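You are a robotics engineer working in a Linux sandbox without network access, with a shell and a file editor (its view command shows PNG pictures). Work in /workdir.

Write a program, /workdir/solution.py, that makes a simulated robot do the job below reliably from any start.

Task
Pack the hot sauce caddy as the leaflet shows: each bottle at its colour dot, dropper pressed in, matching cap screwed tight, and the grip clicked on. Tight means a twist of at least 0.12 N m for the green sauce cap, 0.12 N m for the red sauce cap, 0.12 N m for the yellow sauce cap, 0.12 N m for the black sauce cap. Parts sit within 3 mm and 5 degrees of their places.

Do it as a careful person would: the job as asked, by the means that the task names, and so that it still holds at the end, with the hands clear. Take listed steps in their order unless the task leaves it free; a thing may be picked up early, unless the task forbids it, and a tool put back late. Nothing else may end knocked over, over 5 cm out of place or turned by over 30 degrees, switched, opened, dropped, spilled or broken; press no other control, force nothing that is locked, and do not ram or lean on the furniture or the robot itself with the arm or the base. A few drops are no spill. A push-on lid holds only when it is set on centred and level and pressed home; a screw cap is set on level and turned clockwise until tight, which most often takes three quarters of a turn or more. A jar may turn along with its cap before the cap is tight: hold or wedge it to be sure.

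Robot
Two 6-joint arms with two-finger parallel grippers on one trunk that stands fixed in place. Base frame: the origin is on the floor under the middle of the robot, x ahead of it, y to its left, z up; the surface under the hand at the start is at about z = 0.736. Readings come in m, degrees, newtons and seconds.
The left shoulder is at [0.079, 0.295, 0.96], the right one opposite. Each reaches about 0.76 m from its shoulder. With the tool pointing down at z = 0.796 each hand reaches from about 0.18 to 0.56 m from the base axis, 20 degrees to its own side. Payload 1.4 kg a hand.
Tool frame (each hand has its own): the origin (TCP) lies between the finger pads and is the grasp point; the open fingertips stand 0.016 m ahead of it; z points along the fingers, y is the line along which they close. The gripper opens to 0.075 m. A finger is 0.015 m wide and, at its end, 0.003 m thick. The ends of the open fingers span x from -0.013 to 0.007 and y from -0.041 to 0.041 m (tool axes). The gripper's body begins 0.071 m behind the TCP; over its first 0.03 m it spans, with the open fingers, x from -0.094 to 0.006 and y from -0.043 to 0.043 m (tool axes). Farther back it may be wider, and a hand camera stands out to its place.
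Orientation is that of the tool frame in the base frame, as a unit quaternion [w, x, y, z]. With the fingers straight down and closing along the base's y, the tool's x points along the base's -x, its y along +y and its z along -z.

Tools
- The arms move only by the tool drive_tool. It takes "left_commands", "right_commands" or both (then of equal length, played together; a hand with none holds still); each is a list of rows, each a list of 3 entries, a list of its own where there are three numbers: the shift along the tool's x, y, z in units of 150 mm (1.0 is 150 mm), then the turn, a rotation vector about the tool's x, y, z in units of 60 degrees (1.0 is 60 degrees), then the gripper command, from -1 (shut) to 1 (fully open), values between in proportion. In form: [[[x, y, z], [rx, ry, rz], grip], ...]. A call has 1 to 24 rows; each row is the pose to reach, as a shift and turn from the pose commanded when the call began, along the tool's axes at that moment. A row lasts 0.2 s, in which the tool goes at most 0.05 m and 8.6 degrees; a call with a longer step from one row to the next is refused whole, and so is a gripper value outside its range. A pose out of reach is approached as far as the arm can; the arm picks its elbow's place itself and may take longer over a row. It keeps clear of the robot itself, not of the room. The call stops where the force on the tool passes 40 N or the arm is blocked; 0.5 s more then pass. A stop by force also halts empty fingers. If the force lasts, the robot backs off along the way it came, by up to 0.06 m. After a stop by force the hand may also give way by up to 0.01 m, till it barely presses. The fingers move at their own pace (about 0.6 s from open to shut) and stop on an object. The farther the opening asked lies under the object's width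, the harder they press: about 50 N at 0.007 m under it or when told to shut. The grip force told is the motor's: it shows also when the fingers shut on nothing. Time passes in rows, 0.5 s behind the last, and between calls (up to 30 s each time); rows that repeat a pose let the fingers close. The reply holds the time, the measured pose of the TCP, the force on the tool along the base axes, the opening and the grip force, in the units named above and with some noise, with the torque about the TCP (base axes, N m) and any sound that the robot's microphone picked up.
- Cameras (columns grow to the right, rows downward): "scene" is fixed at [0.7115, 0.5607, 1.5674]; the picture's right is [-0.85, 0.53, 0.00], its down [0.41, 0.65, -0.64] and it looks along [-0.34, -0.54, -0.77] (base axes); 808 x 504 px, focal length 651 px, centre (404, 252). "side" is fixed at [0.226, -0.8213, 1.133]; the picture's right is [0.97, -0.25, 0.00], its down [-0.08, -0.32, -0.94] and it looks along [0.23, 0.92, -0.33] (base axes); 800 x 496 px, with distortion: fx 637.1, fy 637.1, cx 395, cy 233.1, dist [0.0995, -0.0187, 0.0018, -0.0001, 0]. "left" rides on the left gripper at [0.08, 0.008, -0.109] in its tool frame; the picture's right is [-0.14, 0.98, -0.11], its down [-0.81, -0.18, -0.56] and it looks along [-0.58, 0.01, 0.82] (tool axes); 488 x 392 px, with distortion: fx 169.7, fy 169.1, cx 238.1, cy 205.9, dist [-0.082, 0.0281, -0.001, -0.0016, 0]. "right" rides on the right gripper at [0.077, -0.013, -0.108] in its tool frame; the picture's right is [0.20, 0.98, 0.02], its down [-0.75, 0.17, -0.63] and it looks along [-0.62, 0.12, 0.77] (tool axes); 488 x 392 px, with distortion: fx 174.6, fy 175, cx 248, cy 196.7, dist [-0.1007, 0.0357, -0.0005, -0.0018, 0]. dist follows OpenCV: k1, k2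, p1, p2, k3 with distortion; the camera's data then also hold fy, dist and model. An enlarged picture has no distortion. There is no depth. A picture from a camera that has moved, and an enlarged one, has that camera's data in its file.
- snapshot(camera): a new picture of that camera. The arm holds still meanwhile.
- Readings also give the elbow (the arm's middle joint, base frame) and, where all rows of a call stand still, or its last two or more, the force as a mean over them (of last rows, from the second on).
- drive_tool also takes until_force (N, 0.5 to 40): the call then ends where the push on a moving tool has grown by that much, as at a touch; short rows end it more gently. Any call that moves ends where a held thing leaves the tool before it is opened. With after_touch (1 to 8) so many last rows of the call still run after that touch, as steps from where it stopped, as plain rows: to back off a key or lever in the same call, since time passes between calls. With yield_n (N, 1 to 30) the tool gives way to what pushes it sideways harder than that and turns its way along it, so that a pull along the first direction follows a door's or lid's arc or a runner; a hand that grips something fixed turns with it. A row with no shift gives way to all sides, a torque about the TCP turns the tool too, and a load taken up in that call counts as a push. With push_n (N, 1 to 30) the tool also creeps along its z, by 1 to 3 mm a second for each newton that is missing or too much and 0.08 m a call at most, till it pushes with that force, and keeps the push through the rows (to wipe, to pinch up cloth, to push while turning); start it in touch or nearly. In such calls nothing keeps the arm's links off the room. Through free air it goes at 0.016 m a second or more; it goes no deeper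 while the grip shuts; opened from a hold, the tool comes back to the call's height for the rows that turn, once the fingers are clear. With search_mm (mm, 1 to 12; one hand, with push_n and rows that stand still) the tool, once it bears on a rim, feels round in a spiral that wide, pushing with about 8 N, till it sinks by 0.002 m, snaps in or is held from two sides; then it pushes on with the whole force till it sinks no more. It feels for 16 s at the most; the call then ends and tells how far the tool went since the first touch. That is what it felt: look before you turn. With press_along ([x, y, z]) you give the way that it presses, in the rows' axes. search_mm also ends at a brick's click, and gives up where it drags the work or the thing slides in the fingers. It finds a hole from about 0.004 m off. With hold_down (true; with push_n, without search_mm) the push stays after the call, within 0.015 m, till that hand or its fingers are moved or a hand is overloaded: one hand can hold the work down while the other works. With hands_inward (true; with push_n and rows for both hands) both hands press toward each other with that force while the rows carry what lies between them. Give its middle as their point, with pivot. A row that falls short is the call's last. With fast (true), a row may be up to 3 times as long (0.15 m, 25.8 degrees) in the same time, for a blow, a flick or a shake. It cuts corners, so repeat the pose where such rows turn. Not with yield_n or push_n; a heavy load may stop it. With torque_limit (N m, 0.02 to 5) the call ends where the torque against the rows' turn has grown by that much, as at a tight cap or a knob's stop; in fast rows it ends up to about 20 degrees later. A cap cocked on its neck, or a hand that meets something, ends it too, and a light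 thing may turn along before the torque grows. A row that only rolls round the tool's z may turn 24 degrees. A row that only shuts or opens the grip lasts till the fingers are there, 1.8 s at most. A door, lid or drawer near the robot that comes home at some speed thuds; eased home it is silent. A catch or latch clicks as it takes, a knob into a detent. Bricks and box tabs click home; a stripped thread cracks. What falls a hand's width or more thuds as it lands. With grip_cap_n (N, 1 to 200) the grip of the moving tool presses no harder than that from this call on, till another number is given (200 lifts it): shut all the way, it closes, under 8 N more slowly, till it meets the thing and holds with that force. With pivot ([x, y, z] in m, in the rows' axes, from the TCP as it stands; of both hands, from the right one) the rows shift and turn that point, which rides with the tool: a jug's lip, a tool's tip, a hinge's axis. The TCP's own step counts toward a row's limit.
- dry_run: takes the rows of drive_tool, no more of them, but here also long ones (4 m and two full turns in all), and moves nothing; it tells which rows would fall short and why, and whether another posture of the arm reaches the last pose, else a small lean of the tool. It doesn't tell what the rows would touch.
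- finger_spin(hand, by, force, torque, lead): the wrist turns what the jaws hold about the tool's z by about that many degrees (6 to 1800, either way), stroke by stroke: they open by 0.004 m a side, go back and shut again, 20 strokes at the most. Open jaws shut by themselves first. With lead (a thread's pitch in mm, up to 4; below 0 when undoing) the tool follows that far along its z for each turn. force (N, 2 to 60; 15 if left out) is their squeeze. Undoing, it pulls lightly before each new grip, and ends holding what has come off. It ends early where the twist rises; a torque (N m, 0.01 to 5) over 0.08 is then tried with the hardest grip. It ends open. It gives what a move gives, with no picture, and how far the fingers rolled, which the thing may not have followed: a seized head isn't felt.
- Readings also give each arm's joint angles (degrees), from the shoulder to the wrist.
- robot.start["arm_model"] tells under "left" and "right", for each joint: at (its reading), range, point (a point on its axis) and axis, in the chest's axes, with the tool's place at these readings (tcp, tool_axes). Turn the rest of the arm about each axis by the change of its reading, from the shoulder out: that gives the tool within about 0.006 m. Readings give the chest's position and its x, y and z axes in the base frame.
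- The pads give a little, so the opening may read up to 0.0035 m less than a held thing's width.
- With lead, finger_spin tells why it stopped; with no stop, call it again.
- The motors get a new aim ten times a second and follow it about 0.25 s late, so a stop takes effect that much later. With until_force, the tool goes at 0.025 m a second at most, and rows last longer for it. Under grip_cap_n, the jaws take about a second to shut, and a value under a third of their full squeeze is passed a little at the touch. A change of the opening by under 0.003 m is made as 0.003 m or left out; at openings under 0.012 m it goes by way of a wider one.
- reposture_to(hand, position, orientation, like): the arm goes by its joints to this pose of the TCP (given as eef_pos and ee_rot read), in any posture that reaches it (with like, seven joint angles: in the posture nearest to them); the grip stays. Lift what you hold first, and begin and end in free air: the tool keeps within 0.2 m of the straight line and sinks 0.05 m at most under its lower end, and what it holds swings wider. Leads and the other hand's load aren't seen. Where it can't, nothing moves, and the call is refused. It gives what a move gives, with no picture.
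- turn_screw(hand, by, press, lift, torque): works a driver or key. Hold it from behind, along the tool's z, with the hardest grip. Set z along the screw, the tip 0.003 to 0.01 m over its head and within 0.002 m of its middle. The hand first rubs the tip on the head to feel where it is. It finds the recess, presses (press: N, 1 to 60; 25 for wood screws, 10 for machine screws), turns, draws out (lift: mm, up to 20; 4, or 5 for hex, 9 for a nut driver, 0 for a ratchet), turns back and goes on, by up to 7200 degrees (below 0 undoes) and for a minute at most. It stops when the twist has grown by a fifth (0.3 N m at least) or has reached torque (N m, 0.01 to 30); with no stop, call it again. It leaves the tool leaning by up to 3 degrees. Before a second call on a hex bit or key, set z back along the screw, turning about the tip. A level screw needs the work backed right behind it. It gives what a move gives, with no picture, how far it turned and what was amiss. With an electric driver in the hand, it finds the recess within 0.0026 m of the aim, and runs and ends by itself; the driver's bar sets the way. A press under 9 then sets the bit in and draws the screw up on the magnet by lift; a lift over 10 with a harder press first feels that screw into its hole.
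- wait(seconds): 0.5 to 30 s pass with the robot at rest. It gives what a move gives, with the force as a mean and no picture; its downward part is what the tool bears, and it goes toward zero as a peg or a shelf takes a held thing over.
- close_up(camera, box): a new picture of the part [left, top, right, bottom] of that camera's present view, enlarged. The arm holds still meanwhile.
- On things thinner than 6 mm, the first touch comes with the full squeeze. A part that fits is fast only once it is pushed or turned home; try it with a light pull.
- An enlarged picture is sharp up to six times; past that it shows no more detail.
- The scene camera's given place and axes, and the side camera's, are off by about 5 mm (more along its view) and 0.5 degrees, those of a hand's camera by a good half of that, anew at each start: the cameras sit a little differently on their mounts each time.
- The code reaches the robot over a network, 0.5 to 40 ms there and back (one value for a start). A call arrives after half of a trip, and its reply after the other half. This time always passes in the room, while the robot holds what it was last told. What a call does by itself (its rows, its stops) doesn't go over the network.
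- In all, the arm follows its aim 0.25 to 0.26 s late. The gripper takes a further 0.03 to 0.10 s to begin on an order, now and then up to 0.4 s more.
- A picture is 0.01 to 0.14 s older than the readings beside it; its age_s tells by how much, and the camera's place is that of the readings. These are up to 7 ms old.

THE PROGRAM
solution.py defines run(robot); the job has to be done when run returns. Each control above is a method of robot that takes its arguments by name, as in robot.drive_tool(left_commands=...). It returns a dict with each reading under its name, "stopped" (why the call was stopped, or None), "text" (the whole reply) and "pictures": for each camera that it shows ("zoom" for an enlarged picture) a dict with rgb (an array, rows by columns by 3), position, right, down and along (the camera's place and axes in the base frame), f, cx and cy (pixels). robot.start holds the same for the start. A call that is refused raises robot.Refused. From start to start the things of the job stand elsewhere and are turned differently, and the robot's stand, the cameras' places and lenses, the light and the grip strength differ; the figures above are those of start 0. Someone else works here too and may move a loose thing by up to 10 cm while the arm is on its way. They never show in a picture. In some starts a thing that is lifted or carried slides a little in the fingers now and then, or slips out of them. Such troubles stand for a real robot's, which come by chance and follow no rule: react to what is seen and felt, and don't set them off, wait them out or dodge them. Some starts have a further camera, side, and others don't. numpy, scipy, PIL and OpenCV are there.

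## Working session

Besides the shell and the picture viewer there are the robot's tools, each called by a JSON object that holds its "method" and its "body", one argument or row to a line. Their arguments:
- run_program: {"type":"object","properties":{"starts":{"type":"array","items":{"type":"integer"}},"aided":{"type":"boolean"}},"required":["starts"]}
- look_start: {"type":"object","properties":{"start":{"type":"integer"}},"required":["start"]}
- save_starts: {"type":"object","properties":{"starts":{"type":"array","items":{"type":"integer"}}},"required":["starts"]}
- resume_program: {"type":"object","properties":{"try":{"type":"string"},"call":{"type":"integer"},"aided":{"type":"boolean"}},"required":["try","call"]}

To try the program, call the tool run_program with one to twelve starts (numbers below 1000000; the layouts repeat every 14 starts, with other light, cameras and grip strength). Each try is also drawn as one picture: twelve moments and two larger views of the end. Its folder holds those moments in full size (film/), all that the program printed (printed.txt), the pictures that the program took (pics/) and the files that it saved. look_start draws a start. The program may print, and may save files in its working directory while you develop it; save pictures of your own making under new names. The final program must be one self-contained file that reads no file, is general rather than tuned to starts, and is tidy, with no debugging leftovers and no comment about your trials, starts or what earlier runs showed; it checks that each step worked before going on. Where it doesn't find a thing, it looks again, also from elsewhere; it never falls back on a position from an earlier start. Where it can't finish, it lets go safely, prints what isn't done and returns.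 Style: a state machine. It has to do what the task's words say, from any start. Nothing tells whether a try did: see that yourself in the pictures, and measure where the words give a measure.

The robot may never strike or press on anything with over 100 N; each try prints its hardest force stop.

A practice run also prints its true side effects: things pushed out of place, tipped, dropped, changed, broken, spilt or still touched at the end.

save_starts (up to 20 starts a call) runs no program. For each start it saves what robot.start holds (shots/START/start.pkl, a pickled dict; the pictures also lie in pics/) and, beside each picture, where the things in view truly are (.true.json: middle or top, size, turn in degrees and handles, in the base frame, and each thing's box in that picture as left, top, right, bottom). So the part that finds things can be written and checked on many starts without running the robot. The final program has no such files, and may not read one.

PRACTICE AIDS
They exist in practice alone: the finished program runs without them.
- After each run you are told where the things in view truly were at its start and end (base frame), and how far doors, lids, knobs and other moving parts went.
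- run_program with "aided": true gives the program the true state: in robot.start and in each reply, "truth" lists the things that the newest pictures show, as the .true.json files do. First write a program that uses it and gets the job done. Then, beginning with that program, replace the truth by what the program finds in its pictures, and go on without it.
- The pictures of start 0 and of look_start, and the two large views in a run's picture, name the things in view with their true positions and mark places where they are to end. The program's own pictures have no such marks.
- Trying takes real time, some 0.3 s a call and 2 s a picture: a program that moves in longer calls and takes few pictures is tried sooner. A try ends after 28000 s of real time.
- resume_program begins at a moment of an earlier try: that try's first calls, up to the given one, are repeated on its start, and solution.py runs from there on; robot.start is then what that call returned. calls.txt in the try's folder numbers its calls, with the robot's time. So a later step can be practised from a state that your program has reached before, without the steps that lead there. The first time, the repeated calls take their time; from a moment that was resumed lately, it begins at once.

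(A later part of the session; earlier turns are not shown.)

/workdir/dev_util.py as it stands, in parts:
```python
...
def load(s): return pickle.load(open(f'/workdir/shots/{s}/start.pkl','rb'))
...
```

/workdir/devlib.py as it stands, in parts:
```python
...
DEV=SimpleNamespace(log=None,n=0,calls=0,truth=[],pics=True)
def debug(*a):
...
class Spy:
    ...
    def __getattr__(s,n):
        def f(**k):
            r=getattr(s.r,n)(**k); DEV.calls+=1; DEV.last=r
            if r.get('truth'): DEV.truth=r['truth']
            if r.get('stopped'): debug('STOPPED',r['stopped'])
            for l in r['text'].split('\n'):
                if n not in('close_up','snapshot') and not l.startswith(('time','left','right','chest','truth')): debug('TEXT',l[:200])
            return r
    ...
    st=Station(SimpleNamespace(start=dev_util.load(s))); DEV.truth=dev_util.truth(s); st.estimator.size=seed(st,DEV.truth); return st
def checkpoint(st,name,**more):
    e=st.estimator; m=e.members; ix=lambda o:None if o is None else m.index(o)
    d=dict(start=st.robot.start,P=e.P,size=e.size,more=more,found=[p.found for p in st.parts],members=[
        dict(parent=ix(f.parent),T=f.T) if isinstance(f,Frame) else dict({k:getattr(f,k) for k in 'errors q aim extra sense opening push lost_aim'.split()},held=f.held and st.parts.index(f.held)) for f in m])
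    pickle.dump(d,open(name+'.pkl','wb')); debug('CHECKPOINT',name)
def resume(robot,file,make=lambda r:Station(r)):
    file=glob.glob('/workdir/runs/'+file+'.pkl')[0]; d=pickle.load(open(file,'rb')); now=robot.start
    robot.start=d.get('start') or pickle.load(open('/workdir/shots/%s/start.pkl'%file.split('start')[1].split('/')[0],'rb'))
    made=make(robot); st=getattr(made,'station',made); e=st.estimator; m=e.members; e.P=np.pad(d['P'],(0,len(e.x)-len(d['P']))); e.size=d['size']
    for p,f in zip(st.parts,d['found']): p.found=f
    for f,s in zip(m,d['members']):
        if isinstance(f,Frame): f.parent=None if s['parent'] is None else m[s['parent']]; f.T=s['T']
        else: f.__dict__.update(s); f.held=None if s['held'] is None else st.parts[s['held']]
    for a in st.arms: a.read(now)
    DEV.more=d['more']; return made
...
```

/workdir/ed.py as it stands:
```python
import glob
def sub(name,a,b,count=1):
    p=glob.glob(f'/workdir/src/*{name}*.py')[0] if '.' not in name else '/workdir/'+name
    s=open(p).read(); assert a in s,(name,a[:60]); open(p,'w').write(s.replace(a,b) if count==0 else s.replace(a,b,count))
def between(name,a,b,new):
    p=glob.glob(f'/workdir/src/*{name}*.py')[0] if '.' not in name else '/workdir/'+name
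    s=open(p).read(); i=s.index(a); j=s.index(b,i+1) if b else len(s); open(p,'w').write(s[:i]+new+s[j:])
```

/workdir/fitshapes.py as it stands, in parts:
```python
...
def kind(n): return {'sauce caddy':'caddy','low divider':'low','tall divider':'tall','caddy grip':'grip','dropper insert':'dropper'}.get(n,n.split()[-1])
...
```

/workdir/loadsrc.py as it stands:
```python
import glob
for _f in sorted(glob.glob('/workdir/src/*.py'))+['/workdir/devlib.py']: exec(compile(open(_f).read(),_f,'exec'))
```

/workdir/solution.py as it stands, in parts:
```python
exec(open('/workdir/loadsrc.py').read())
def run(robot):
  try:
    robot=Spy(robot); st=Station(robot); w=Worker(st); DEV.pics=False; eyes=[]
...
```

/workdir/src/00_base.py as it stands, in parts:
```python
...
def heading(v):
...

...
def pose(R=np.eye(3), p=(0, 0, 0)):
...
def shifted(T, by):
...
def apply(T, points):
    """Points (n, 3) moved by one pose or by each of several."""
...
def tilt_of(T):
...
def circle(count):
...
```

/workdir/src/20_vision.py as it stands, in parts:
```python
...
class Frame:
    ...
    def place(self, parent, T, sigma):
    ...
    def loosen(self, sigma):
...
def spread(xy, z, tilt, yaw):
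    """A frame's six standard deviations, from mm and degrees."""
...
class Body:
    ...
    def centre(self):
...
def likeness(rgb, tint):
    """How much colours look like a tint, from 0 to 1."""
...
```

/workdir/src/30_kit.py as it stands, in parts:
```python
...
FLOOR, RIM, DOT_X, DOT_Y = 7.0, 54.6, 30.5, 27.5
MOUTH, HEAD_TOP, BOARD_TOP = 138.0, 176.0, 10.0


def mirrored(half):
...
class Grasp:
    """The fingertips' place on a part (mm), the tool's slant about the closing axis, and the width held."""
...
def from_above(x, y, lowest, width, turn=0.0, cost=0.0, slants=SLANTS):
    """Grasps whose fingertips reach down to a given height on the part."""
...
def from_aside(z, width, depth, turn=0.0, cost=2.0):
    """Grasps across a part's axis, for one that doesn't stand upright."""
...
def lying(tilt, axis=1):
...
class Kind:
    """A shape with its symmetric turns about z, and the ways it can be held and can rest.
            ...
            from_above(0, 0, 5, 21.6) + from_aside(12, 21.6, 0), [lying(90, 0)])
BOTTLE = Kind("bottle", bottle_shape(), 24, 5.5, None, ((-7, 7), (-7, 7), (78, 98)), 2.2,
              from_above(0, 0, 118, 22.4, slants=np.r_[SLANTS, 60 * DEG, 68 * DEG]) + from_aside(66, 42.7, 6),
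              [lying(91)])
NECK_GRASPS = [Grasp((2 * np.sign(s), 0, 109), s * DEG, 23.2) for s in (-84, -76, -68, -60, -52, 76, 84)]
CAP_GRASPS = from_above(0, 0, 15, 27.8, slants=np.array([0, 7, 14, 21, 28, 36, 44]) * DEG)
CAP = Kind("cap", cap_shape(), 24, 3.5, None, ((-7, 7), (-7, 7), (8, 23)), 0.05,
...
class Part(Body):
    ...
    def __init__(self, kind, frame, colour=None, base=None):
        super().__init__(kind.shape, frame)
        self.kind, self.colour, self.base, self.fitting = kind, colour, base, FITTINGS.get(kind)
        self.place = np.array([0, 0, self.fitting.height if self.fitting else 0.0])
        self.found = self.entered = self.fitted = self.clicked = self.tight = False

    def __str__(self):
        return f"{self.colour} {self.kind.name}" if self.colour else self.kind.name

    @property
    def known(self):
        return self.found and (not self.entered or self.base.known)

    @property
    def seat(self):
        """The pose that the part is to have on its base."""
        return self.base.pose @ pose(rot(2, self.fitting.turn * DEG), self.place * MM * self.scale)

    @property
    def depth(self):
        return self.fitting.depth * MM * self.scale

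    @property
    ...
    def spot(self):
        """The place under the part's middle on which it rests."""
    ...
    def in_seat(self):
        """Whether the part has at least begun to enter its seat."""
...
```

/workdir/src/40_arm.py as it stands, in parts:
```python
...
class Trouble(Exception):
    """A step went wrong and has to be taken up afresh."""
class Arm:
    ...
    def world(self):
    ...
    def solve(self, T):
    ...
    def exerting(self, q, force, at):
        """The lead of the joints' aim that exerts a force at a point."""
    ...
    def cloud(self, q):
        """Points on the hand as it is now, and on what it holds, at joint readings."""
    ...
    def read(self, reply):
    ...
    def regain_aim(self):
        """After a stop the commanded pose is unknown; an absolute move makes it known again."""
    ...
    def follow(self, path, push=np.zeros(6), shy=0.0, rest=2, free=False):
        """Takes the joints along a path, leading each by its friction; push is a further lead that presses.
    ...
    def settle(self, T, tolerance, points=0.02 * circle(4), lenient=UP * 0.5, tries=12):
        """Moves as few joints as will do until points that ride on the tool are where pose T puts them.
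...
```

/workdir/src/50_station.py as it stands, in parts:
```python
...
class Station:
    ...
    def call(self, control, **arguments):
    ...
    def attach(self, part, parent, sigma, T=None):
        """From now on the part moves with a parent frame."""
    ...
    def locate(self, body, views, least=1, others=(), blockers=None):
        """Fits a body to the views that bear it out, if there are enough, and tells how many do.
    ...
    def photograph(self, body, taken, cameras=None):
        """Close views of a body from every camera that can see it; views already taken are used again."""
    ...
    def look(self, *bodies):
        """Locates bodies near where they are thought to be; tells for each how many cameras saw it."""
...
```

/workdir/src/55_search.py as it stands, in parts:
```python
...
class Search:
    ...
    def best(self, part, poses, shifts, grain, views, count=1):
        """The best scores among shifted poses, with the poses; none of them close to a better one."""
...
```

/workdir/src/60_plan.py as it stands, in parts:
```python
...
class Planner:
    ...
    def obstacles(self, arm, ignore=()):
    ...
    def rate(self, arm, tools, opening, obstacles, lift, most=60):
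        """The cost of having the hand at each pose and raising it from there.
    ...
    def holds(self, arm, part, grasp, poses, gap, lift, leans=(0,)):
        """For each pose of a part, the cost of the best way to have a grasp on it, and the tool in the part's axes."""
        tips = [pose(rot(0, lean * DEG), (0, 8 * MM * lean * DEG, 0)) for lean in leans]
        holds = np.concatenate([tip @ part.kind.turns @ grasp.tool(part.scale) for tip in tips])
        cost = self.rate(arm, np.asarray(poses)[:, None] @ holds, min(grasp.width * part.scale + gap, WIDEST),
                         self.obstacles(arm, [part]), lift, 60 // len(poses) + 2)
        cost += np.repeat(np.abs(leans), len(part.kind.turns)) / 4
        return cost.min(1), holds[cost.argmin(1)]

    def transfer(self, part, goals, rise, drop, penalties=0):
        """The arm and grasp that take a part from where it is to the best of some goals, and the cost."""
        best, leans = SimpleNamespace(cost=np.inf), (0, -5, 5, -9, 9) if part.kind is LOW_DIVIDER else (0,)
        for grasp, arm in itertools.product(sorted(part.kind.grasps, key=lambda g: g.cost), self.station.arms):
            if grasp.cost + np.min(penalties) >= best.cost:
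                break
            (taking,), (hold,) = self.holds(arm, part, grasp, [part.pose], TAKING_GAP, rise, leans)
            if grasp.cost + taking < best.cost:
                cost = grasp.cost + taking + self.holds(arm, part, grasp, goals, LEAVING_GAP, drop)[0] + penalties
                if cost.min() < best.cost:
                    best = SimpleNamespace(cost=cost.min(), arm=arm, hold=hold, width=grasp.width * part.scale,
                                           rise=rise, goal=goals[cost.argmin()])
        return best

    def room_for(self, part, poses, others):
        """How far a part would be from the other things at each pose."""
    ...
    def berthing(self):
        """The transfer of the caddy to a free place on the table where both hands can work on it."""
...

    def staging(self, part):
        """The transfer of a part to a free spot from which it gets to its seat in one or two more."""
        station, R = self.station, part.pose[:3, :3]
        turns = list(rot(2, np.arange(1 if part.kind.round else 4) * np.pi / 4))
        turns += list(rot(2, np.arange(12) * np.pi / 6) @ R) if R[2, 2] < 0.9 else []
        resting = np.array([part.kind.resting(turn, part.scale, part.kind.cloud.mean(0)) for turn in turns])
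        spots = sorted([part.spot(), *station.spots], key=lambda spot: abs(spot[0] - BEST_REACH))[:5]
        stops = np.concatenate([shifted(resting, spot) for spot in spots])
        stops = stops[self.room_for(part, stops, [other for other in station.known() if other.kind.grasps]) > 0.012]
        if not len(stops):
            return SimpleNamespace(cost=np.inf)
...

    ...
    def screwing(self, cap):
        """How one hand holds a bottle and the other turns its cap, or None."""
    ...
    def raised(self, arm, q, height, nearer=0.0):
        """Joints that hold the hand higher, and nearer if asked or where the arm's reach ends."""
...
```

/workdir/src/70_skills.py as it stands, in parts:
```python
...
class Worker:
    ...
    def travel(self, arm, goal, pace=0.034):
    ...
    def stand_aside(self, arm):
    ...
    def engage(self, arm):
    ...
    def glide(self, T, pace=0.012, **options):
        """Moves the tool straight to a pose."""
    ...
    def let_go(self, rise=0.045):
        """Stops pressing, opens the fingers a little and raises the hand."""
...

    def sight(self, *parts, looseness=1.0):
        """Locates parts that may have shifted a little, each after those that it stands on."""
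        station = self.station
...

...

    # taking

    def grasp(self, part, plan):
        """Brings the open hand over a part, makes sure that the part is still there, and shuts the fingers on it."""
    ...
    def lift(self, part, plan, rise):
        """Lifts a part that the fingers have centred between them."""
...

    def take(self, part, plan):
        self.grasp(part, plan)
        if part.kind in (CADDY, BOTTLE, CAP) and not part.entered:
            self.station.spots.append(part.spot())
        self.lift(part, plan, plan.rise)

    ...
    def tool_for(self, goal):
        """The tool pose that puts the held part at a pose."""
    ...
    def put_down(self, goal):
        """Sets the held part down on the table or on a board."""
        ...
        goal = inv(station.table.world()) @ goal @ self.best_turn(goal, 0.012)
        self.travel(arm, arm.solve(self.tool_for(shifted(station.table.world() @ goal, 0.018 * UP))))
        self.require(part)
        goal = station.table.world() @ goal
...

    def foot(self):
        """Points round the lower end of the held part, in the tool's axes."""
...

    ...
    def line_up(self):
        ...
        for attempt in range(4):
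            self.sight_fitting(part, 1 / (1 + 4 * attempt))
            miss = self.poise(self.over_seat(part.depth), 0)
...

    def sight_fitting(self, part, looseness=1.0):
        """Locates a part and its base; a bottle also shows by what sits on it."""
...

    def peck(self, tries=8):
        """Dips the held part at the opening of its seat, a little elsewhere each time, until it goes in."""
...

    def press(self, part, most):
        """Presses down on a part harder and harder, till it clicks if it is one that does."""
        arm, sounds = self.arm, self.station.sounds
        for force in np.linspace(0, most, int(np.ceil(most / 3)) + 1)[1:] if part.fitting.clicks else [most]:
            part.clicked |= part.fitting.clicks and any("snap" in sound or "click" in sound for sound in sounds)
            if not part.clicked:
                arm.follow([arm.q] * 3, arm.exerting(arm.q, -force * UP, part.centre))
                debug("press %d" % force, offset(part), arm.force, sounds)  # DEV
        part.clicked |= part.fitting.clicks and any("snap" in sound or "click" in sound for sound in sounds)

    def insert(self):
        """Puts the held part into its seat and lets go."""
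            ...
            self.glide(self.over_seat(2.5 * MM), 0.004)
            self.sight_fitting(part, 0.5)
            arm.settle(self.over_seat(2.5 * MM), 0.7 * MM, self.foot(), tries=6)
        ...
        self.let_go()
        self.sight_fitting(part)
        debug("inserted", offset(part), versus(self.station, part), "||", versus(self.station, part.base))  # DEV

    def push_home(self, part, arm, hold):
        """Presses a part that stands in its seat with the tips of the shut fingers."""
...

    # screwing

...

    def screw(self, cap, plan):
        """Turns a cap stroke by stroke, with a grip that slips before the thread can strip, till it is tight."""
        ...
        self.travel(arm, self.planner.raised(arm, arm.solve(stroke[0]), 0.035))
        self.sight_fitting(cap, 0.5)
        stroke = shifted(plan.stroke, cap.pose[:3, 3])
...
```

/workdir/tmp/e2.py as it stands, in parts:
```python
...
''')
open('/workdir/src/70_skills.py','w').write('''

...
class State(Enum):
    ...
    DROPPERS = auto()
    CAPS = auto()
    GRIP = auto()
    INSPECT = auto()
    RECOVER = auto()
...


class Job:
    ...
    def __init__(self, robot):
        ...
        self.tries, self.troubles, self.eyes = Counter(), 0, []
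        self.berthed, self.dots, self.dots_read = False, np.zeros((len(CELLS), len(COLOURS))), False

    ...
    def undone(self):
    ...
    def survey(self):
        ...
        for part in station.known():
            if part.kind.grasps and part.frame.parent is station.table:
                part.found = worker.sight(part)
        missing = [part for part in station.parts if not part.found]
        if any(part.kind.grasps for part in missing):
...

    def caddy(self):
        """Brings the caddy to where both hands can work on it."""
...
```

```bash
cd /workdir && cat > tmp/e3.py <<'EOF'
import sys; sys.path.insert(0,'/workdir')
from ed import *
sub('30_kit','self.kind, self.colour, self.base, self.fitting = kind, colour, base, FITTINGS.get(kind)','self.kind, self.colour, self.base = kind, colour, base')
sub('30_kit','''    @property
    def known(self):''','''    @property
    def fitting(self):
        return FITTINGS.get(self.kind)

    @property
    def known(self):''')
sub('30_kit','''NECK_GRASPS = [Grasp((2 * np.sign(s), 0, 109), s * DEG, 23.2) for s in (-84, -76, -68, -60, -52, 76, 84)]
''','')
sub('30_kit','''BOTTLE = Kind(''','''NECK_GRASPS = [Grasp((2 * np.sign(s), 0, 109), s * DEG, 23.2, cost=3) for s in (-84, -76, -68, -60, -52, 76, 84)]
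BOTTLE = Kind(''')
sub('30_kit','''+ from_aside(66, 42.7, 6),
              [lying(91)])''','''+ from_aside(66, 42.7, 6)
              + NECK_GRASPS, [lying(91)])''')
sub('60_plan','''        cost = self.rate(arm, np.asarray(poses)[:, None] @ holds, min(grasp.width * part.scale + gap, WIDEST),
                         self.obstacles(arm, [part]), lift, 60 // len(poses) + 2)
        cost += np.repeat(np.abs(leans), len(part.kind.turns)) / 4
''','''        tools, opening = np.asarray(poses)[:, None] @ holds, min(grasp.width * part.scale + gap, WIDEST)
        cost = self.rate(arm, tools, opening, self.obstacles(arm, [part]), lift, 60 // len(poses) + 2)
        lever = np.cross((part.kind.cloud.mean(0) - grasp.point) @ grasp.R, [0, 1, 0])
        cost += (part.kind.weight * tools[..., 2, :3] @ lever / 0.05) ** 2
        cost += np.repeat(np.abs(leans), len(part.kind.turns)) / 4
''')
sub('60_plan','rise, drop, penalties=0):','rise, drop, penalties=0, grasps=None):')
sub('60_plan','sorted(part.kind.grasps, key=lambda g: g.cost)','sorted(grasps or part.kind.grasps, key=lambda g: g.cost)')
between('60_plan','    def staging(','        if not len(stops):','''    def stops(self, part):
        """Poses in which a part can be put aside: upright or as it lies, where it or something else has stood."""
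        station, R = self.station, part.pose[:3, :3]
        turns = list(rot(2, np.arange(1 if part.kind.round else 4) * np.pi / 4))
        turns += list(rot(2, np.arange(12) * np.pi / 6) @ R) if R[2, 2] < 0.8 else []
        resting = np.array([part.kind.resting(turn, part.scale, part.kind.cloud.mean(0)) for turn in turns])
        spots = station.spots + [part.spot()] * (part.frame.parent is station.table)
        stops = shifted(resting, np.reshape(spots, (-1, 1, 3))).reshape(-1, 4, 4)
        stops = stops[self.room_for(part, stops, [other for other in station.known() if other.kind.grasps]) > 0.012]
        return stops[np.argsort(np.abs(stops[:, 0, 3] - BEST_REACH) + 0.1 * tilt_of(stops))[:50]]

    def staging(self, part):
        """The transfer of a part to a free spot from which it gets to its seat in one or two more."""
        station, stops = self.station, self.stops(part)
''')
between('70_skills','    def sight(self','    # taking','''    def sight(self, part, looseness=1.0):
        """Locates a part that may have shifted a little, also by what is fitted to it; tells whether it is there."""
        station = self.station
        play = IN_HAND if part.frame.parent in station.arms else part.play
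        tops = [top for top in station.caps + station.droppers if top.base is part and top.fitted][:1]
        for times in (looseness, 3):
            part.frame.loosen(play * times)
            if any(station.look(*tops, part)):
                return True
        return False

    def require(self, *parts, looseness=1.0):
        for part in parts:
            if not self.sight(part, looseness):
                raise Trouble(f"the {part} isn't where it was")

''')
between('70_skills','    def sight_fitting(','    def peck(','')
sub('70_skills','self.sight_fitting(part, 1 / (1 + 4 * attempt))','self.require(part.base, part, looseness=1 / (1 + 4 * attempt))')
sub('70_skills','self.sight_fitting(part, 0.5)','self.require(part.base, part, looseness=0.5)')
sub('70_skills','self.sight_fitting(part)','self.require(part.base, part)',0)
sub('70_skills','self.sight_fitting(cap, 0.5)','self.require(cap.base, looseness=0.5)')
sub('70_skills','''0.018 * UP))))
        self.require(part)''','''0.018 * UP))))
        self.sight(part)''')
sub('70_skills','''    def foot(self):''','''    def put_aside(self):
        """Puts the held part on the free spot that suits the arm best."""
        arm, part = self.arm, self.arm.held
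        stops = self.planner.stops(part)
        cost = self.planner.rate(arm, self.tool_for(stops[:, None] @ part.kind.turns), arm.gap + LEAVING_GAP,
                                 self.planner.obstacles(arm), 0.012, 4)
        if not np.isfinite(cost).any():
            raise Trouble(f"there is no place to put the {part} down")
        self.put_down(stops[cost.min(1).argmin()])

    def foot(self):''')
between('70_skills','    def press(self','    def insert(','''    def press(self, part, most):
        """Presses down on a part; on one that clicks home, harder and harder till it does."""
        arm, clicks = self.arm, part.fitting.clicks
        for force in np.linspace(0, most, most // 3 + 1)[1:] if clicks else [most]:
            arm.follow([arm.q] * 3, arm.exerting(arm.q, -force * UP, part.centre))
            debug("press %d" % force, offset(part), arm.force, self.station.sounds)  # DEV
            if clicks and any("snap" in sound or "click" in sound for sound in self.station.sounds):
                part.clicked = True
                return

''')
between('70_skills','    def push_home(','    # screwing','''    def push_home(self, part):
        """Presses a part that stands in its seat with the tips of the shut fingers."""
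        touches = from_above(0, 0, part.kind.height / MM, 0, slants=SLANTS[SLANTS >= 0])
        plan = self.planner.transfer(part, [part.pose], 0.02, 0, grasps=touches)
        if not np.isfinite(plan.cost):
            raise Trouble(f"no hand can press the {part}")
        self.engage(plan.arm)
        arm = self.arm
        arm.opening = 0
        self.travel(arm, self.planner.raised(arm, arm.solve(part.pose @ plan.hold), 0.02))
        self.require(part.base, part)
        self.glide(shifted(part.pose @ plan.hold, 3 * MM * UP), 0.005, free=True)
        arm.settle(shifted(part.pose @ plan.hold, 3 * MM * UP), 0.6 * MM)
        self.station.sounds.clear()
        self.glide(shifted(part.pose @ plan.hold, -MM * UP), 0.003)
        self.press(part, 33)
        self.let_go()
        part.frame.loosen(spread(0.3, 2, 1, 0))
        self.require(part.base, part)

''')
sub('80_job','''    CAPS = auto()
''','''    CAPS = auto()
    TIGHTEN = auto()
''')
sub('80_job','self.berthed, self.dots, self.dots_read = False, np.zeros((len(CELLS), len(COLOURS))), False','self.berth, self.votes = None, np.zeros((len(CELLS), len(COLOURS)))')
sub('80_job','''            if part.kind.grasps and part.frame.parent is station.table:
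                part.found = worker.sight(part)
''','''            if part.kind.grasps and not part.fitted and part.frame.parent not in station.arms:
                self.check_on(part)
''')
between('80_job','    def caddy(self):',None,'''    def check_on(self, part):
        """Looks for a loose part at and near its last place, and notes if it is gone."""
        station = self.station
        if not self.worker.sight(part):
            part.frame.loosen(spread(5, 4, 0.25 / part.radius, 0.3 / part.radius) * (part.kind not in GROUNDED))
            part.found = station.locate(part, station.photograph(part, []), least=2) > 0
        if part.entered and not (part.found and part.in_seat()):
            part.entered = False
            station.attach(part, station.table, spread(1, 1, 2, 2))

    def caddy(self):
        """Brings the caddy to where both hands can work on it."""
        caddy, worker = self.station.caddy, self.worker
        if not caddy.found:
            raise Trouble("the caddy isn't in sight")
        if not caddy.fitted:
            if caddy.frame.parent is self.station.table:
                self.berth = self.planner.berthing()
                debug("berth %.1f" % self.berth.cost, self.berth.goal[:3, 3] / MM, heading(self.berth.goal[:3, 0]) / DEG) if np.isfinite(self.berth.cost) else 0  # DEV
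                worker.take(caddy, self.berth)
            worker.engage(self.berth.arm)
            worker.put_down(self.berth.goal)
            caddy.fitted, worker.arm = True, None
        return State.DOTS

    def dots(self):
        """Reads the colour dots on the caddy's floor and walls, and so gives each bottle its place."""
        station, caddy = self.station, self.station.caddy
        if any(bottle.place[:2].any() for bottle in station.bottles):
            return State.DIVIDERS
        views = station.photograph(caddy, [])
        for votes, cell in zip(self.votes, CELLS):
            colours = station.colours(apply(caddy.sized, DOTS * (*cell, 1)), views)
            votes += np.bincount(np.argmax([likeness(colours, colour) for colour in COLOURS], 0), minlength=len(COLOURS))
        orders = sorted((self.votes[order, range(len(order))].sum(), order)
                        for order in itertools.permutations(range(len(CELLS))))
        debug("dots", self.votes.tolist(), orders[-2:])  # DEV
        if orders[-1][0] - orders[-2][0] < 8:
            raise Trouble("the colour dots can't be told apart")
        for bottle, k in zip(station.bottles, orders[-1][1]):
            bottle.place[:2] = np.multiply(CELLS[k], (DOT_X, DOT_Y))
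        return State.DIVIDERS

    def dividers(self):
        return State.DIVIDERS if self.fit_next([self.station.low, self.station.tall]) else State.BOTTLES

    def bottles(self):
        return State.BOTTLES if self.fit_next(self.easiest_first(self.station.bottles)) else State.DROPPERS

    def droppers(self):
        return State.DROPPERS if self.fit_next(self.easiest_first(self.station.droppers)) else State.CAPS

    def caps(self):
        if any(cap.fitted and not cap.tight for cap in self.station.caps):
            return State.TIGHTEN
        return State.CAPS if self.fit_next(self.easiest_first(self.station.caps)) else State.GRIP

    def tighten(self):
        """One hand holds a bottle while the other screws its cap tight; then the bottle is set back on its dot."""
        worker, cap = self.worker, next(cap for cap in self.station.caps if cap.fitted and not cap.tight)
        self.count_try(cap)
        bottle, plan = cap.base, self.planner.screwing(cap)
        if not plan:
            raise Trouble(f"the hands can't get at the {cap}")
        debug("screwing", cap, plan.turner.side, "cost %.1f slant %.0f stroke %d" % (plan.cost, plan.slant / DEG, 5 * len(plan.stroke) - 5))  # DEV
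        worker.grasp(bottle, plan)
        worker.screw(cap, plan)
        worker.arm = plan.arm
        worker.require(bottle.base, bottle)
        debug("screwed", offset(bottle), offset(cap))  # DEV
        if bottle.misfit().aside > 1.2 * MM:
            worker.lift(bottle, plan, 2 * MM)
            worker.insert()
        else:
            worker.let_go()
            worker.require(bottle)
        self.judge(bottle)
        return State.BOTTLES

    def grip(self):
        return State.GRIP if self.fit_next([self.station.grip]) else State.INSPECT

    def inspect(self):
        """With the hands clear, checks once more what may have shifted."""
        station, worker = self.station, self.worker
        for arm in station.arms:
            worker.stand_aside(arm)
        worker.sight(station.caddy)
        for part in (station.tall, station.grip, *station.bottles):
            if worker.sight(part):
                self.judge(part)
        return State.DIVIDERS if self.undone() else State.DONE

    def recover(self):
        """Frees the hands, the upper one first, and notes what they have lost."""
        station, worker = self.station, self.worker
        station.call("wait", seconds=1)
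        for arm in sorted(station.arms, key=lambda arm: -arm.world()[2, 3]):
            worker.arm, part = arm, arm.held
            if arm.lost_aim:
                arm.regain_aim()
            if part and arm.gap < min(0.5 * arm.width, 3 * MM):
                debug("LOST", part)  # DEV
                station.attach(part, station.table, spread(1, 1, 1, 1))
                part.found, arm.held = False, None
            if not arm.held:
                worker.let_go()
            elif part.base and part.in_seat():
                worker.glide(shifted(arm.world(), (part.depth + 0.008 - part.misfit().above) * UP), 0.005)
            if arm.held and self.tries[part] % 3 == 2:
                worker.put_aside()
            if station.caddy.found:
                worker.stand_aside(arm)
        return State.SURVEY

    def give_up(self):
        """Lets go safely and takes the hands clear."""
        for arm in sorted(self.station.arms, key=lambda arm: -arm.world()[2, 3]):
            self.worker.arm = arm
            if arm.lost_aim:
                arm.regain_aim()
            self.worker.put_aside() if arm.held else self.worker.let_go()
            self.worker.stand_aside(arm)
        return State.DONE

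    # fitting one part

    @staticmethod
    def easiest_first(parts):
        return sorted(parts, key=lambda part: (not isinstance(part.frame.parent, Arm), not part.entered, not part.found,
                                               tilt_of(part.pose) > 10 * DEG, part.centre[0]))

    def count_try(self, part):
        self.tries[part] += 1
        if self.tries[part] > self.TRIES:
            self.troubles = self.TROUBLES
            raise Trouble(f"the {part} has been tried too often")

    def fit_next(self, parts):
        """Has one go at the first of some parts that isn't in its place; tells whether there was one."""
        worker, part = self.worker, next((part for part in parts if not part.fitted), None)
        if not part:
            return False
        self.count_try(part)
        if not part.found:
            raise Trouble(f"the {part} isn't in sight")
        if part.entered and part.fitting.clicks:
            worker.push_home(part)
        elif self.fetch(part):
            worker.insert()
        self.judge(part)
        return True

    def fetch(self, part):
        """Takes a part so that it can go to its seat, or else puts it where that is easier; tells which."""
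        worker, planner = self.worker, self.planner
        if part.frame.parent in self.station.arms:
            worker.engage(part.frame.parent)
            return True
        rise, drop = (2 * MM, 0.01) if part.entered else (0.015 if part.kind.round else 0.024, part.depth + 0.004)
        direct = planner.transfer(part, [part.seat], rise, drop)
        plan = direct if direct.cost < 7 or part.entered else min(direct, planner.staging(part), key=lambda p: p.cost)
        debug("fetch", part, "direct %.1f plan %.1f" % (direct.cost, plan.cost), *((plan.arm.side, plan.hold[:3, 3] / MM, "slant %.0f" % (180 - tilt_of(plan.hold) / DEG)) if np.isfinite(plan.cost) else ()))  # DEV
        worker.take(part, plan)
        if plan is not direct:
            worker.put_down(plan.goal)
        return plan is direct

    def judge(self, part):
        """Notes whether a part sits well, and if so, ties it to its seat."""
        misfit, seat = part.misfit(), part.seat
        home = part.clicked or misfit.above < (0.9 if part.fitting.clicks else 2.4) * MM
        part.entered = part.entered and part.in_seat()
        part.fitted = part.entered and home and misfit.aside < 2.2 * MM and misfit.tilt < 4 * DEG
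        debug("judge", part, part.fitted, offset(part))  # DEV
        if part.fitted and part.kind is not TALL_DIVIDER:
            aside = (inv(seat) @ part.pose)[:3, 3] * [1, 1, 0] * (part.kind is BOTTLE)
            self.station.attach(part, part.base.frame, part.play / 3, seat @ pose(p=aside))
        elif not part.entered:
            self.station.attach(part, self.station.table, spread(1, 1, 1, 1))


def run(robot):
    Job(robot).run()
''')
sub('70_skills','''    def take(self, part, plan):
''','''    def take(self, part, plan):
        if not np.isfinite(plan.cost):
            raise Trouble(f"no hand can move the {part}")
''')
sub('30_kit','MOUTH, HEAD_TOP, BOARD_TOP = 138.0, 176.0, 10.0\n','''MOUTH, HEAD_TOP, BOARD_TOP = 138.0, 176.0, 10.0
DOTS = np.vstack([6 * circle(6) + (DOT_X, DOT_Y, FLOOR + 0.3), 4 * circle(3) @ rot(0, np.pi / 2) + (34, 60.3, 35)]) * MM
''')
between('devlib.py','def checkpoint(','def resume(','''def offset(part):
    E=inv(part.seat)@part.pose; return '%s t%s'%(E[:3,3]/MM,E[:2,2]/DEG)+('' if part.kind.round else ' y%.1f'%((heading(E[:3,0])/DEG+90)%180-90))
def _names(robot):
    d={n:v for n,v in globals().items() if isinstance(v,(type,Kind)) and n!='SimpleNamespace'}; d.update({n+'.shape':v.shape for n,v in list(d.items()) if isinstance(v,Kind)}); d['robot']=robot; return d
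def checkpoint(job,state):
    ids={id(v):n for n,v in _names(job.robot).items()}; os.makedirs('ck',exist_ok=True)
    with open('ck/%04d.pkl'%DEV.calls,'wb') as f:
        p=pickle.Pickler(f); p.persistent_id=lambda o:ids.get(id(o)); p.dump((job,state.name,DEV.calls,DEV.truth))
    debug('STATE',state.name,'t %.0f cpu %.0f'%(getattr(DEV,'time',0),time.process_time()))
def restore(robot,file):
    names=_names(robot); u=pickle.Unpickler(open(glob.glob(file)[0],'rb')); u.persistent_load=names.get
    job,state,DEV.calls,DEV.truth=u.load(); return job,State[state]
def dev_run(robot,hook=None):
    robot=Spy(robot)
    try:
        if robot.start.get('time',1)>0:
            job,state=restore(robot,open('/workdir/resume.txt').read().strip()); job.station.call('wait',seconds=.5)
        else: job,state=Job(robot),State.SURVEY
        if hook: hook(job)
        job.run(state)
    except Exception: debug(traceback.format_exc()); print(traceback.format_exc()[-150:])
''')
sub('devlib.py',"DEV.calls+=1; DEV.last=r","DEV.calls+=1; DEV.last=r; DEV.time=r.get('time',getattr(DEV,'time',0))")
sub('devlib.py',"if r.get('truth'): DEV.truth=r['truth']","""if r.get('truth'):
                new={t['name'] for t in r['truth']}; DEV.truth=r['truth']+[t for t in DEV.truth if t['name'] not in new]""")
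open('/workdir/solution.py','w').write('''exec(open('/workdir/loadsrc.py').read())
def run(robot): dev_run(robot)
''')
EOF
python3 tmp/e3.py; cp solution.py tmp/sol_dev.py; python3 -c "
exec(open('/workdir/loadsrc.py').read())
import dev_util
os.chdir('/workdir/tmp')
r=SimpleNamespace(start=dev_util.load(0)); j=Job(r); checkpoint(j,State.SURVEY); j2,s=restore(r,'ck/0000.pkl'); print(s,j2.station.caddy.kind is CADDY, os.path.getsize('ck/0000.pkl'))
"
```

```text
State.SURVEY True 373563
```

{"method": "run_program", "body": {
  "starts": [0,2,3,11],
  "aided": true
}}

```text
start 0: the program ran to its end; ended at 374 s after 720 calls; force stops 0; side effects: none; picture: runs/030_start0/film.png
truly, at the start (base frame, m): sauce caddy middle [0.558, 0.03, 0.762], turned -17.0 degrees; low divider middle [0.569, -0.2, 0.767], turned 104.0 degrees; tall divider middle [0.617, -0.18, 0.829], turned 103.0 degrees; green sauce bottle middle [0.445, 0.283, 0.811], turned 23.0 degrees; red sauce bottle middle [0.43, 0.204, 0.811], turned 142.0 degrees; yellow sauce bottle middle [0.557, 0.163, 0.811], turned -61.0 degrees; black sauce bottle middle [0.575, 0.261, 0.811], turned 97.0 degrees; caddy grip middle [0.489, -0.159, 0.756], turned -138.0 degrees; dropper insert middle [0.422, -0.325, 0.744], turned -19.0 degrees; green sauce cap middle [0.352, 0.278, 0.76], turned -94.0 degrees; dropper insert middle [0.383, -0.286, 0.744], turned -66.0 degrees; red sauce cap middle [0.381, 0.375, 0.75], turned -63.0 degrees; dropper insert middle [0.552, -0.295, 0.753], turned -171.0 degrees; yellow sauce cap middle [0.368, 0.182, 0.76], turned -41.0 degrees; dropper insert middle [0.599, -0.323, 0.744], turned 120.0 degrees; black sauce cap middle [0.338, 0.138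, 0.76], turned -128.0 degrees
truly, at the end (base frame, m): sauce caddy middle [0.388, -0.002, 0.762], turned 0.0 degrees; low divider middle [0.388, -0.002, 0.764], turned -90.0 degrees; tall divider middle [0.531, -0.196, 0.766], turned 102.0 degrees; green sauce bottle middle [0.445, 0.283, 0.811], turned 23.0 degrees; red sauce bottle middle [0.43, 0.204, 0.811], turned 142.0 degrees; yellow sauce bottle middle [0.557, 0.163, 0.811], turned -61.0 degrees; black sauce bottle middle [0.575, 0.261, 0.811], turned 97.0 degrees; caddy grip middle [0.483, -0.16, 0.756], turned -138.0 degrees; dropper insert middle [0.422, -0.325, 0.744], turned -19.0 degrees; green sauce cap middle [0.352, 0.278, 0.76], turned -94.0 degrees; dropper insert middle [0.383, -0.286, 0.744], turned -66.0 degrees; red sauce cap middle [0.381, 0.375, 0.75], turned -63.0 degrees; dropper insert middle [0.545, -0.295, 0.753], turned -171.0 degrees; yellow sauce cap middle [0.368, 0.182, 0.76], turned -41.0 degrees; dropper insert middle [0.599, -0.323, 0.744], turned 120.0 degrees; black sauce cap middle [0.338, 0.138, 0.76], turned -128.0 degrees
DIVIDERS: the tall divider isn't where it was
DIVIDERS: no hand can move the tall divider
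DIVIDERS: no hand can move the tall divider
DIVIDERS: no hand can move the tall divider
DIVIDERS: no hand can move the tall divider
DIVIDERS: no hand can move the tall divider
DIVIDERS: no hand can move the tall divider
DIVIDERS: the tall divider has been tried too often
Not done: the green bottle isn't in its place, the red bottle isn't in its place, the yellow bottle isn't in its place, the black bottle isn't in its place, the tall divider isn't in its place, the grip isn't in its place, the green cap isn't in its place, the red cap isn't in its place, the yellow cap isn't in its place, the black cap isn't in its place, the dropper isn't in its place, the dropper isn't in its place, the dropper isn't in its place, the dropper isn't in its place, the green cap isn't tight, the red cap isn't tight, the yellow cap isn't tight, the black cap isn't tight

start 2: the program ran to its end; ended at 1065 s after 1279 calls; force stops 0; side effects: none; picture: runs/030_start2/film.png
truly, at the start (base frame, m): sauce caddy middle [0.496, -0.066, 0.773], turned 147.0 degrees; low divider middle [0.451, -0.268, 0.778], turned 75.0 degrees; tall divider middle [0.515, -0.285, 0.84], turned 75.0 degrees; green sauce bottle middle [0.438, 0.241, 0.823], turned -80.0 degrees; red sauce bottle middle [0.42, 0.134, 0.823], turned 87.0 degrees; yellow sauce bottle middle [0.518, 0.117, 0.823], turned -79.0 degrees; black sauce bottle middle [0.563, 0.201, 0.823], turned 11.0 degrees; caddy grip middle [0.397, -0.223, 0.768], turned -176.0 degrees; dropper insert middle [0.437, -0.397, 0.755], turned -42.0 degrees; green sauce cap middle [0.325, 0.192, 0.772], turned 156.0 degrees; dropper insert middle [0.37, -0.394, 0.755], turned 101.0 degrees; red sauce cap middle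 [0.366, 0.313, 0.772], turned 152.0 degrees; dropper insert middle [0.544, -0.273, 0.765], turned -88.0 degrees; yellow sauce cap middle [0.381, 0.169, 0.772], turned -10.0 degrees; dropper insert middle [0.334, -0.308, 0.765], turned 90.0 degrees; black sauce cap middle [0.353, 0.261, 0.772], turned 42.0 degrees
truly, at the end (base frame, m): sauce caddy middle [0.388, -0.013, 0.773], turned 180.0 degrees; low divider middle [0.388, -0.013, 0.775], turned 90.0 degrees; tall divider middle [0.387, -0.013, 0.837], turned 0.0 degrees; green sauce bottle middle [0.415, 0.012, 0.819], turned 11.0 degrees; red sauce bottle middle [0.358, 0.012, 0.819], turned 41.0 degrees; yellow sauce bottle middle [0.414, -0.038, 0.819], turned -8.0 degrees; black sauce bottle middle [0.36, -0.039, 0.819], turned -4.0 degrees; caddy grip middle [0.397, -0.223, 0.768], turned -176.0 degrees; dropper insert middle [0.415, 0.012, 0.887], turned 15.0 degrees; green sauce cap middle [0.415, 0.012, 0.89], turned 148.0 degrees; dropper insert middle [0.358, 0.012, 0.887], turned -175.0 degrees; red sauce cap middle [0.366, 0.313, 0.772], turned 152.0 degrees; dropper insert middle [0.36, -0.039, 0.887], turned -86.0 degrees; yellow sauce cap middle [0.381, 0.169, 0.772], turned -10.0 degrees; dropper insert middle [0.414, -0.038, 0.887], turned 77.0 degrees; black sauce cap middle [0.353, 0.261, 0.772], turned 42.0 degrees
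DROPPERS: the fingers missed the dropper
TIGHTEN: the fingers missed the green bottle
TIGHTEN: the fingers missed the green bottle
TIGHTEN: the fingers missed the green bottle
TIGHTEN: the fingers missed the green bottle
TIGHTEN: the fingers missed the green bottle
TIGHTEN: the fingers missed the green bottle
TIGHTEN: the green cap has been tried too often
Not done: the grip isn't in its place, the red cap isn't in its place, the yellow cap isn't in its place, the black cap isn't in its place, the green cap isn't tight, the red cap isn't tight, the yellow cap isn't tight, the black cap isn't tight

start 3: the program ran to its end; ended at 992 s after 1369 calls; force stops 0; side effects: none; picture: runs/030_start3/film.png
truly, at the start (base frame, m): sauce caddy middle [0.524, 0.031, 0.76], turned -26.0 degrees; low divider middle [0.524, -0.172, 0.766], turned 81.0 degrees; tall divider middle [0.569, -0.164, 0.828], turned 83.0 degrees; green sauce bottle middle [0.513, 0.287, 0.81], turned 59.0 degrees; red sauce bottle middle [0.624, 0.279, 0.81], turned 135.0 degrees; yellow sauce bottle middle [0.584, 0.231, 0.81], turned 77.0 degrees; black sauce bottle middle [0.488, 0.204, 0.81], turned -177.0 degrees; caddy grip middle [0.452, -0.077, 0.755], turned 142.0 degrees; dropper insert middle [0.442, -0.253, 0.752], turned 44.0 degrees; green sauce cap middle [0.398, 0.306, 0.758], turned 20.0 degrees; dropper insert middle [0.364, -0.094, 0.742], turned 77.0 degrees; red sauce cap middle [0.483, 0.474, 0.748], turned 124.0 degrees; dropper insert middle [0.535, -0.289, 0.742], turned -43.0 degrees; yellow sauce cap middle [0.42, 0.226, 0.758], turned 83.0 degrees; dropper insert middle [0.633, -0.229, 0.742], turned 44.0 degrees; black sauce cap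 middle [0.413, 0.268, 0.758], turned -89.0 degrees
truly, at the end (base frame, m): sauce caddy middle [0.393, 0.048, 0.76], turned -4.0 degrees; low divider middle [0.393, 0.048, 0.763], turned 87.0 degrees; tall divider middle [0.393, 0.048, 0.825], turned 176.0 degrees; green sauce bottle middle [0.364, 0.024, 0.807], turned -81.0 degrees; red sauce bottle middle [0.42, 0.02, 0.807], turned 114.0 degrees; yellow sauce bottle middle [0.367, 0.076, 0.807], turned -1.0 degrees; black sauce bottle middle [0.424, 0.073, 0.807], turned -92.0 degrees; caddy grip middle [0.447, -0.077, 0.755], turned 141.0 degrees; dropper insert middle [0.42, 0.02, 0.876], turned -35.0 degrees; green sauce cap middle [0.398, 0.306, 0.758], turned 20.0 degrees; dropper insert middle [0.364, 0.024, 0.876], turned 29.0 degrees; red sauce cap middle [0.483, 0.474, 0.748], turned 124.0 degrees; dropper insert middle [0.395, 0.066, 0.793], turned -73.0 degrees; yellow sauce cap middle [0.42, 0.226, 0.758], turned 83.0 degrees; dropper insert middle [0.633, -0.229, 0.742], turned 44.0 degrees; black sauce cap middle [0.413, 0.268, 0.758], turned -89.0 degrees
BOTTLES: the left arm was stopped: stopped in row 6 (left hand): the held thing left the tool; the commanded pose is now the measured one
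DROPPERS: the fingers missed the dropper
DROPPERS: the dropper isn't where it was
DROPPERS: no hand can move the dropper
DROPPERS: no hand can move the dropper
DROPPERS: no hand can move the dropper
DROPPERS: no hand can move the dropper
DROPPERS: no hand can move the dropper
DROPPERS: no hand can move the dropper
DROPPERS: the dropper has been tried too often
Not done: the grip isn't in its place, the green cap isn't in its place, the red cap isn't in its place, the yellow cap isn't in its place, the black cap isn't in its place, the dropper isn't in its place, the dropper isn't in its place, the green cap isn't tight, the red cap isn't tight, the yellow cap isn't tight, the black cap isn't tight

start 11: the program ran to its end; ended at 1039 s after 1176 calls; force stops 0; side effects: none; picture: runs/030_start11/film.png
truly, at the start (base frame, m): sauce caddy middle [0.452, 0.043, 0.771], turned -5.0 degrees; low divider middle [0.486, -0.156, 0.776], turned 101.0 degrees; tall divider middle [0.534, -0.161, 0.841], turned 109.0 degrees; green sauce bottle middle [0.497, 0.26, 0.822], turned -138.0 degrees; red sauce bottle middle [0.442, 0.228, 0.822], turned 7.0 degrees; yellow sauce bottle middle [0.509, 0.339, 0.822], turned -63.0 degrees; black sauce bottle middle [0.434, 0.295, 0.822], turned -7.0 degrees; caddy grip middle [0.413, -0.134, 0.766], turned -19.0 degrees; dropper insert middle [0.45, -0.249, 0.762], turned 20.0 degrees; green sauce cap middle [0.39, 0.243, 0.769], turned -74.0 degrees; dropper insert middle [0.597, -0.189, 0.762], turned -102.0 degrees; red sauce cap middle [0.391, 0.4, 0.759], turned 129.0 degrees; dropper insert middle [0.32, -0.209, 0.754], turned -29.0 degrees; yellow sauce cap middle [0.312, 0.3, 0.769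], turned 114.0 degrees; dropper insert middle [0.513, -0.313, 0.752], turned 151.0 degrees; black sauce cap middle [0.306, 0.201, 0.769], turned -81.0 degrees
truly, at the end (base frame, m): sauce caddy middle [0.387, 0.027, 0.771], turned 0.0 degrees; low divider middle [0.387, 0.027, 0.773], turned 90.0 degrees; tall divider middle [0.387, 0.027, 0.838], turned -180.0 degrees; green sauce bottle middle [0.359, -0.001, 0.819], turned 131.0 degrees; red sauce bottle middle [0.419, -0.001, 0.819], turned 2.0 degrees; yellow sauce bottle middle [0.359, 0.053, 0.819], turned -136.0 degrees; black sauce bottle middle [0.416, 0.053, 0.819], turned 25.0 degrees; caddy grip middle [0.406, -0.135, 0.766], turned -20.0 degrees; dropper insert middle [0.419, -0.001, 0.89], turned -39.0 degrees; green sauce cap middle [0.39, 0.243, 0.769], turned -74.0 degrees; dropper insert middle [0.359, 0.053, 0.891], turned -35.0 degrees; red sauce cap middle [0.391, 0.4, 0.759], turned 129.0 degrees; dropper insert middle [0.416, 0.053, 0.89], turned 106.0 degrees; yellow sauce cap middle [0.312, 0.3, 0.769], turned 114.0 degrees; dropper insert middle [0.359, -0.001, 0.89], turned 122.0 degrees; black sauce cap middle [0.416, 0.053, 0.895], turned -83.0 degrees
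DROPPERS: the fingers missed the dropper
TIGHTEN: the fingers missed the black bottle
TIGHTEN: the fingers missed the black bottle
TIGHTEN: the fingers missed the black bottle
TIGHTEN: the fingers missed the black bottle
TIGHTEN: the fingers missed the black bottle
TIGHTEN: the fingers missed the black bottle
TIGHTEN: the black cap has been tried too often
Not done: the grip isn't in its place, the green cap isn't in its place, the red cap isn't in its place, the yellow cap isn't in its place, the green cap isn't tight, the red cap isn't tight, the yellow cap isn't tight, the black cap isn't tight
```

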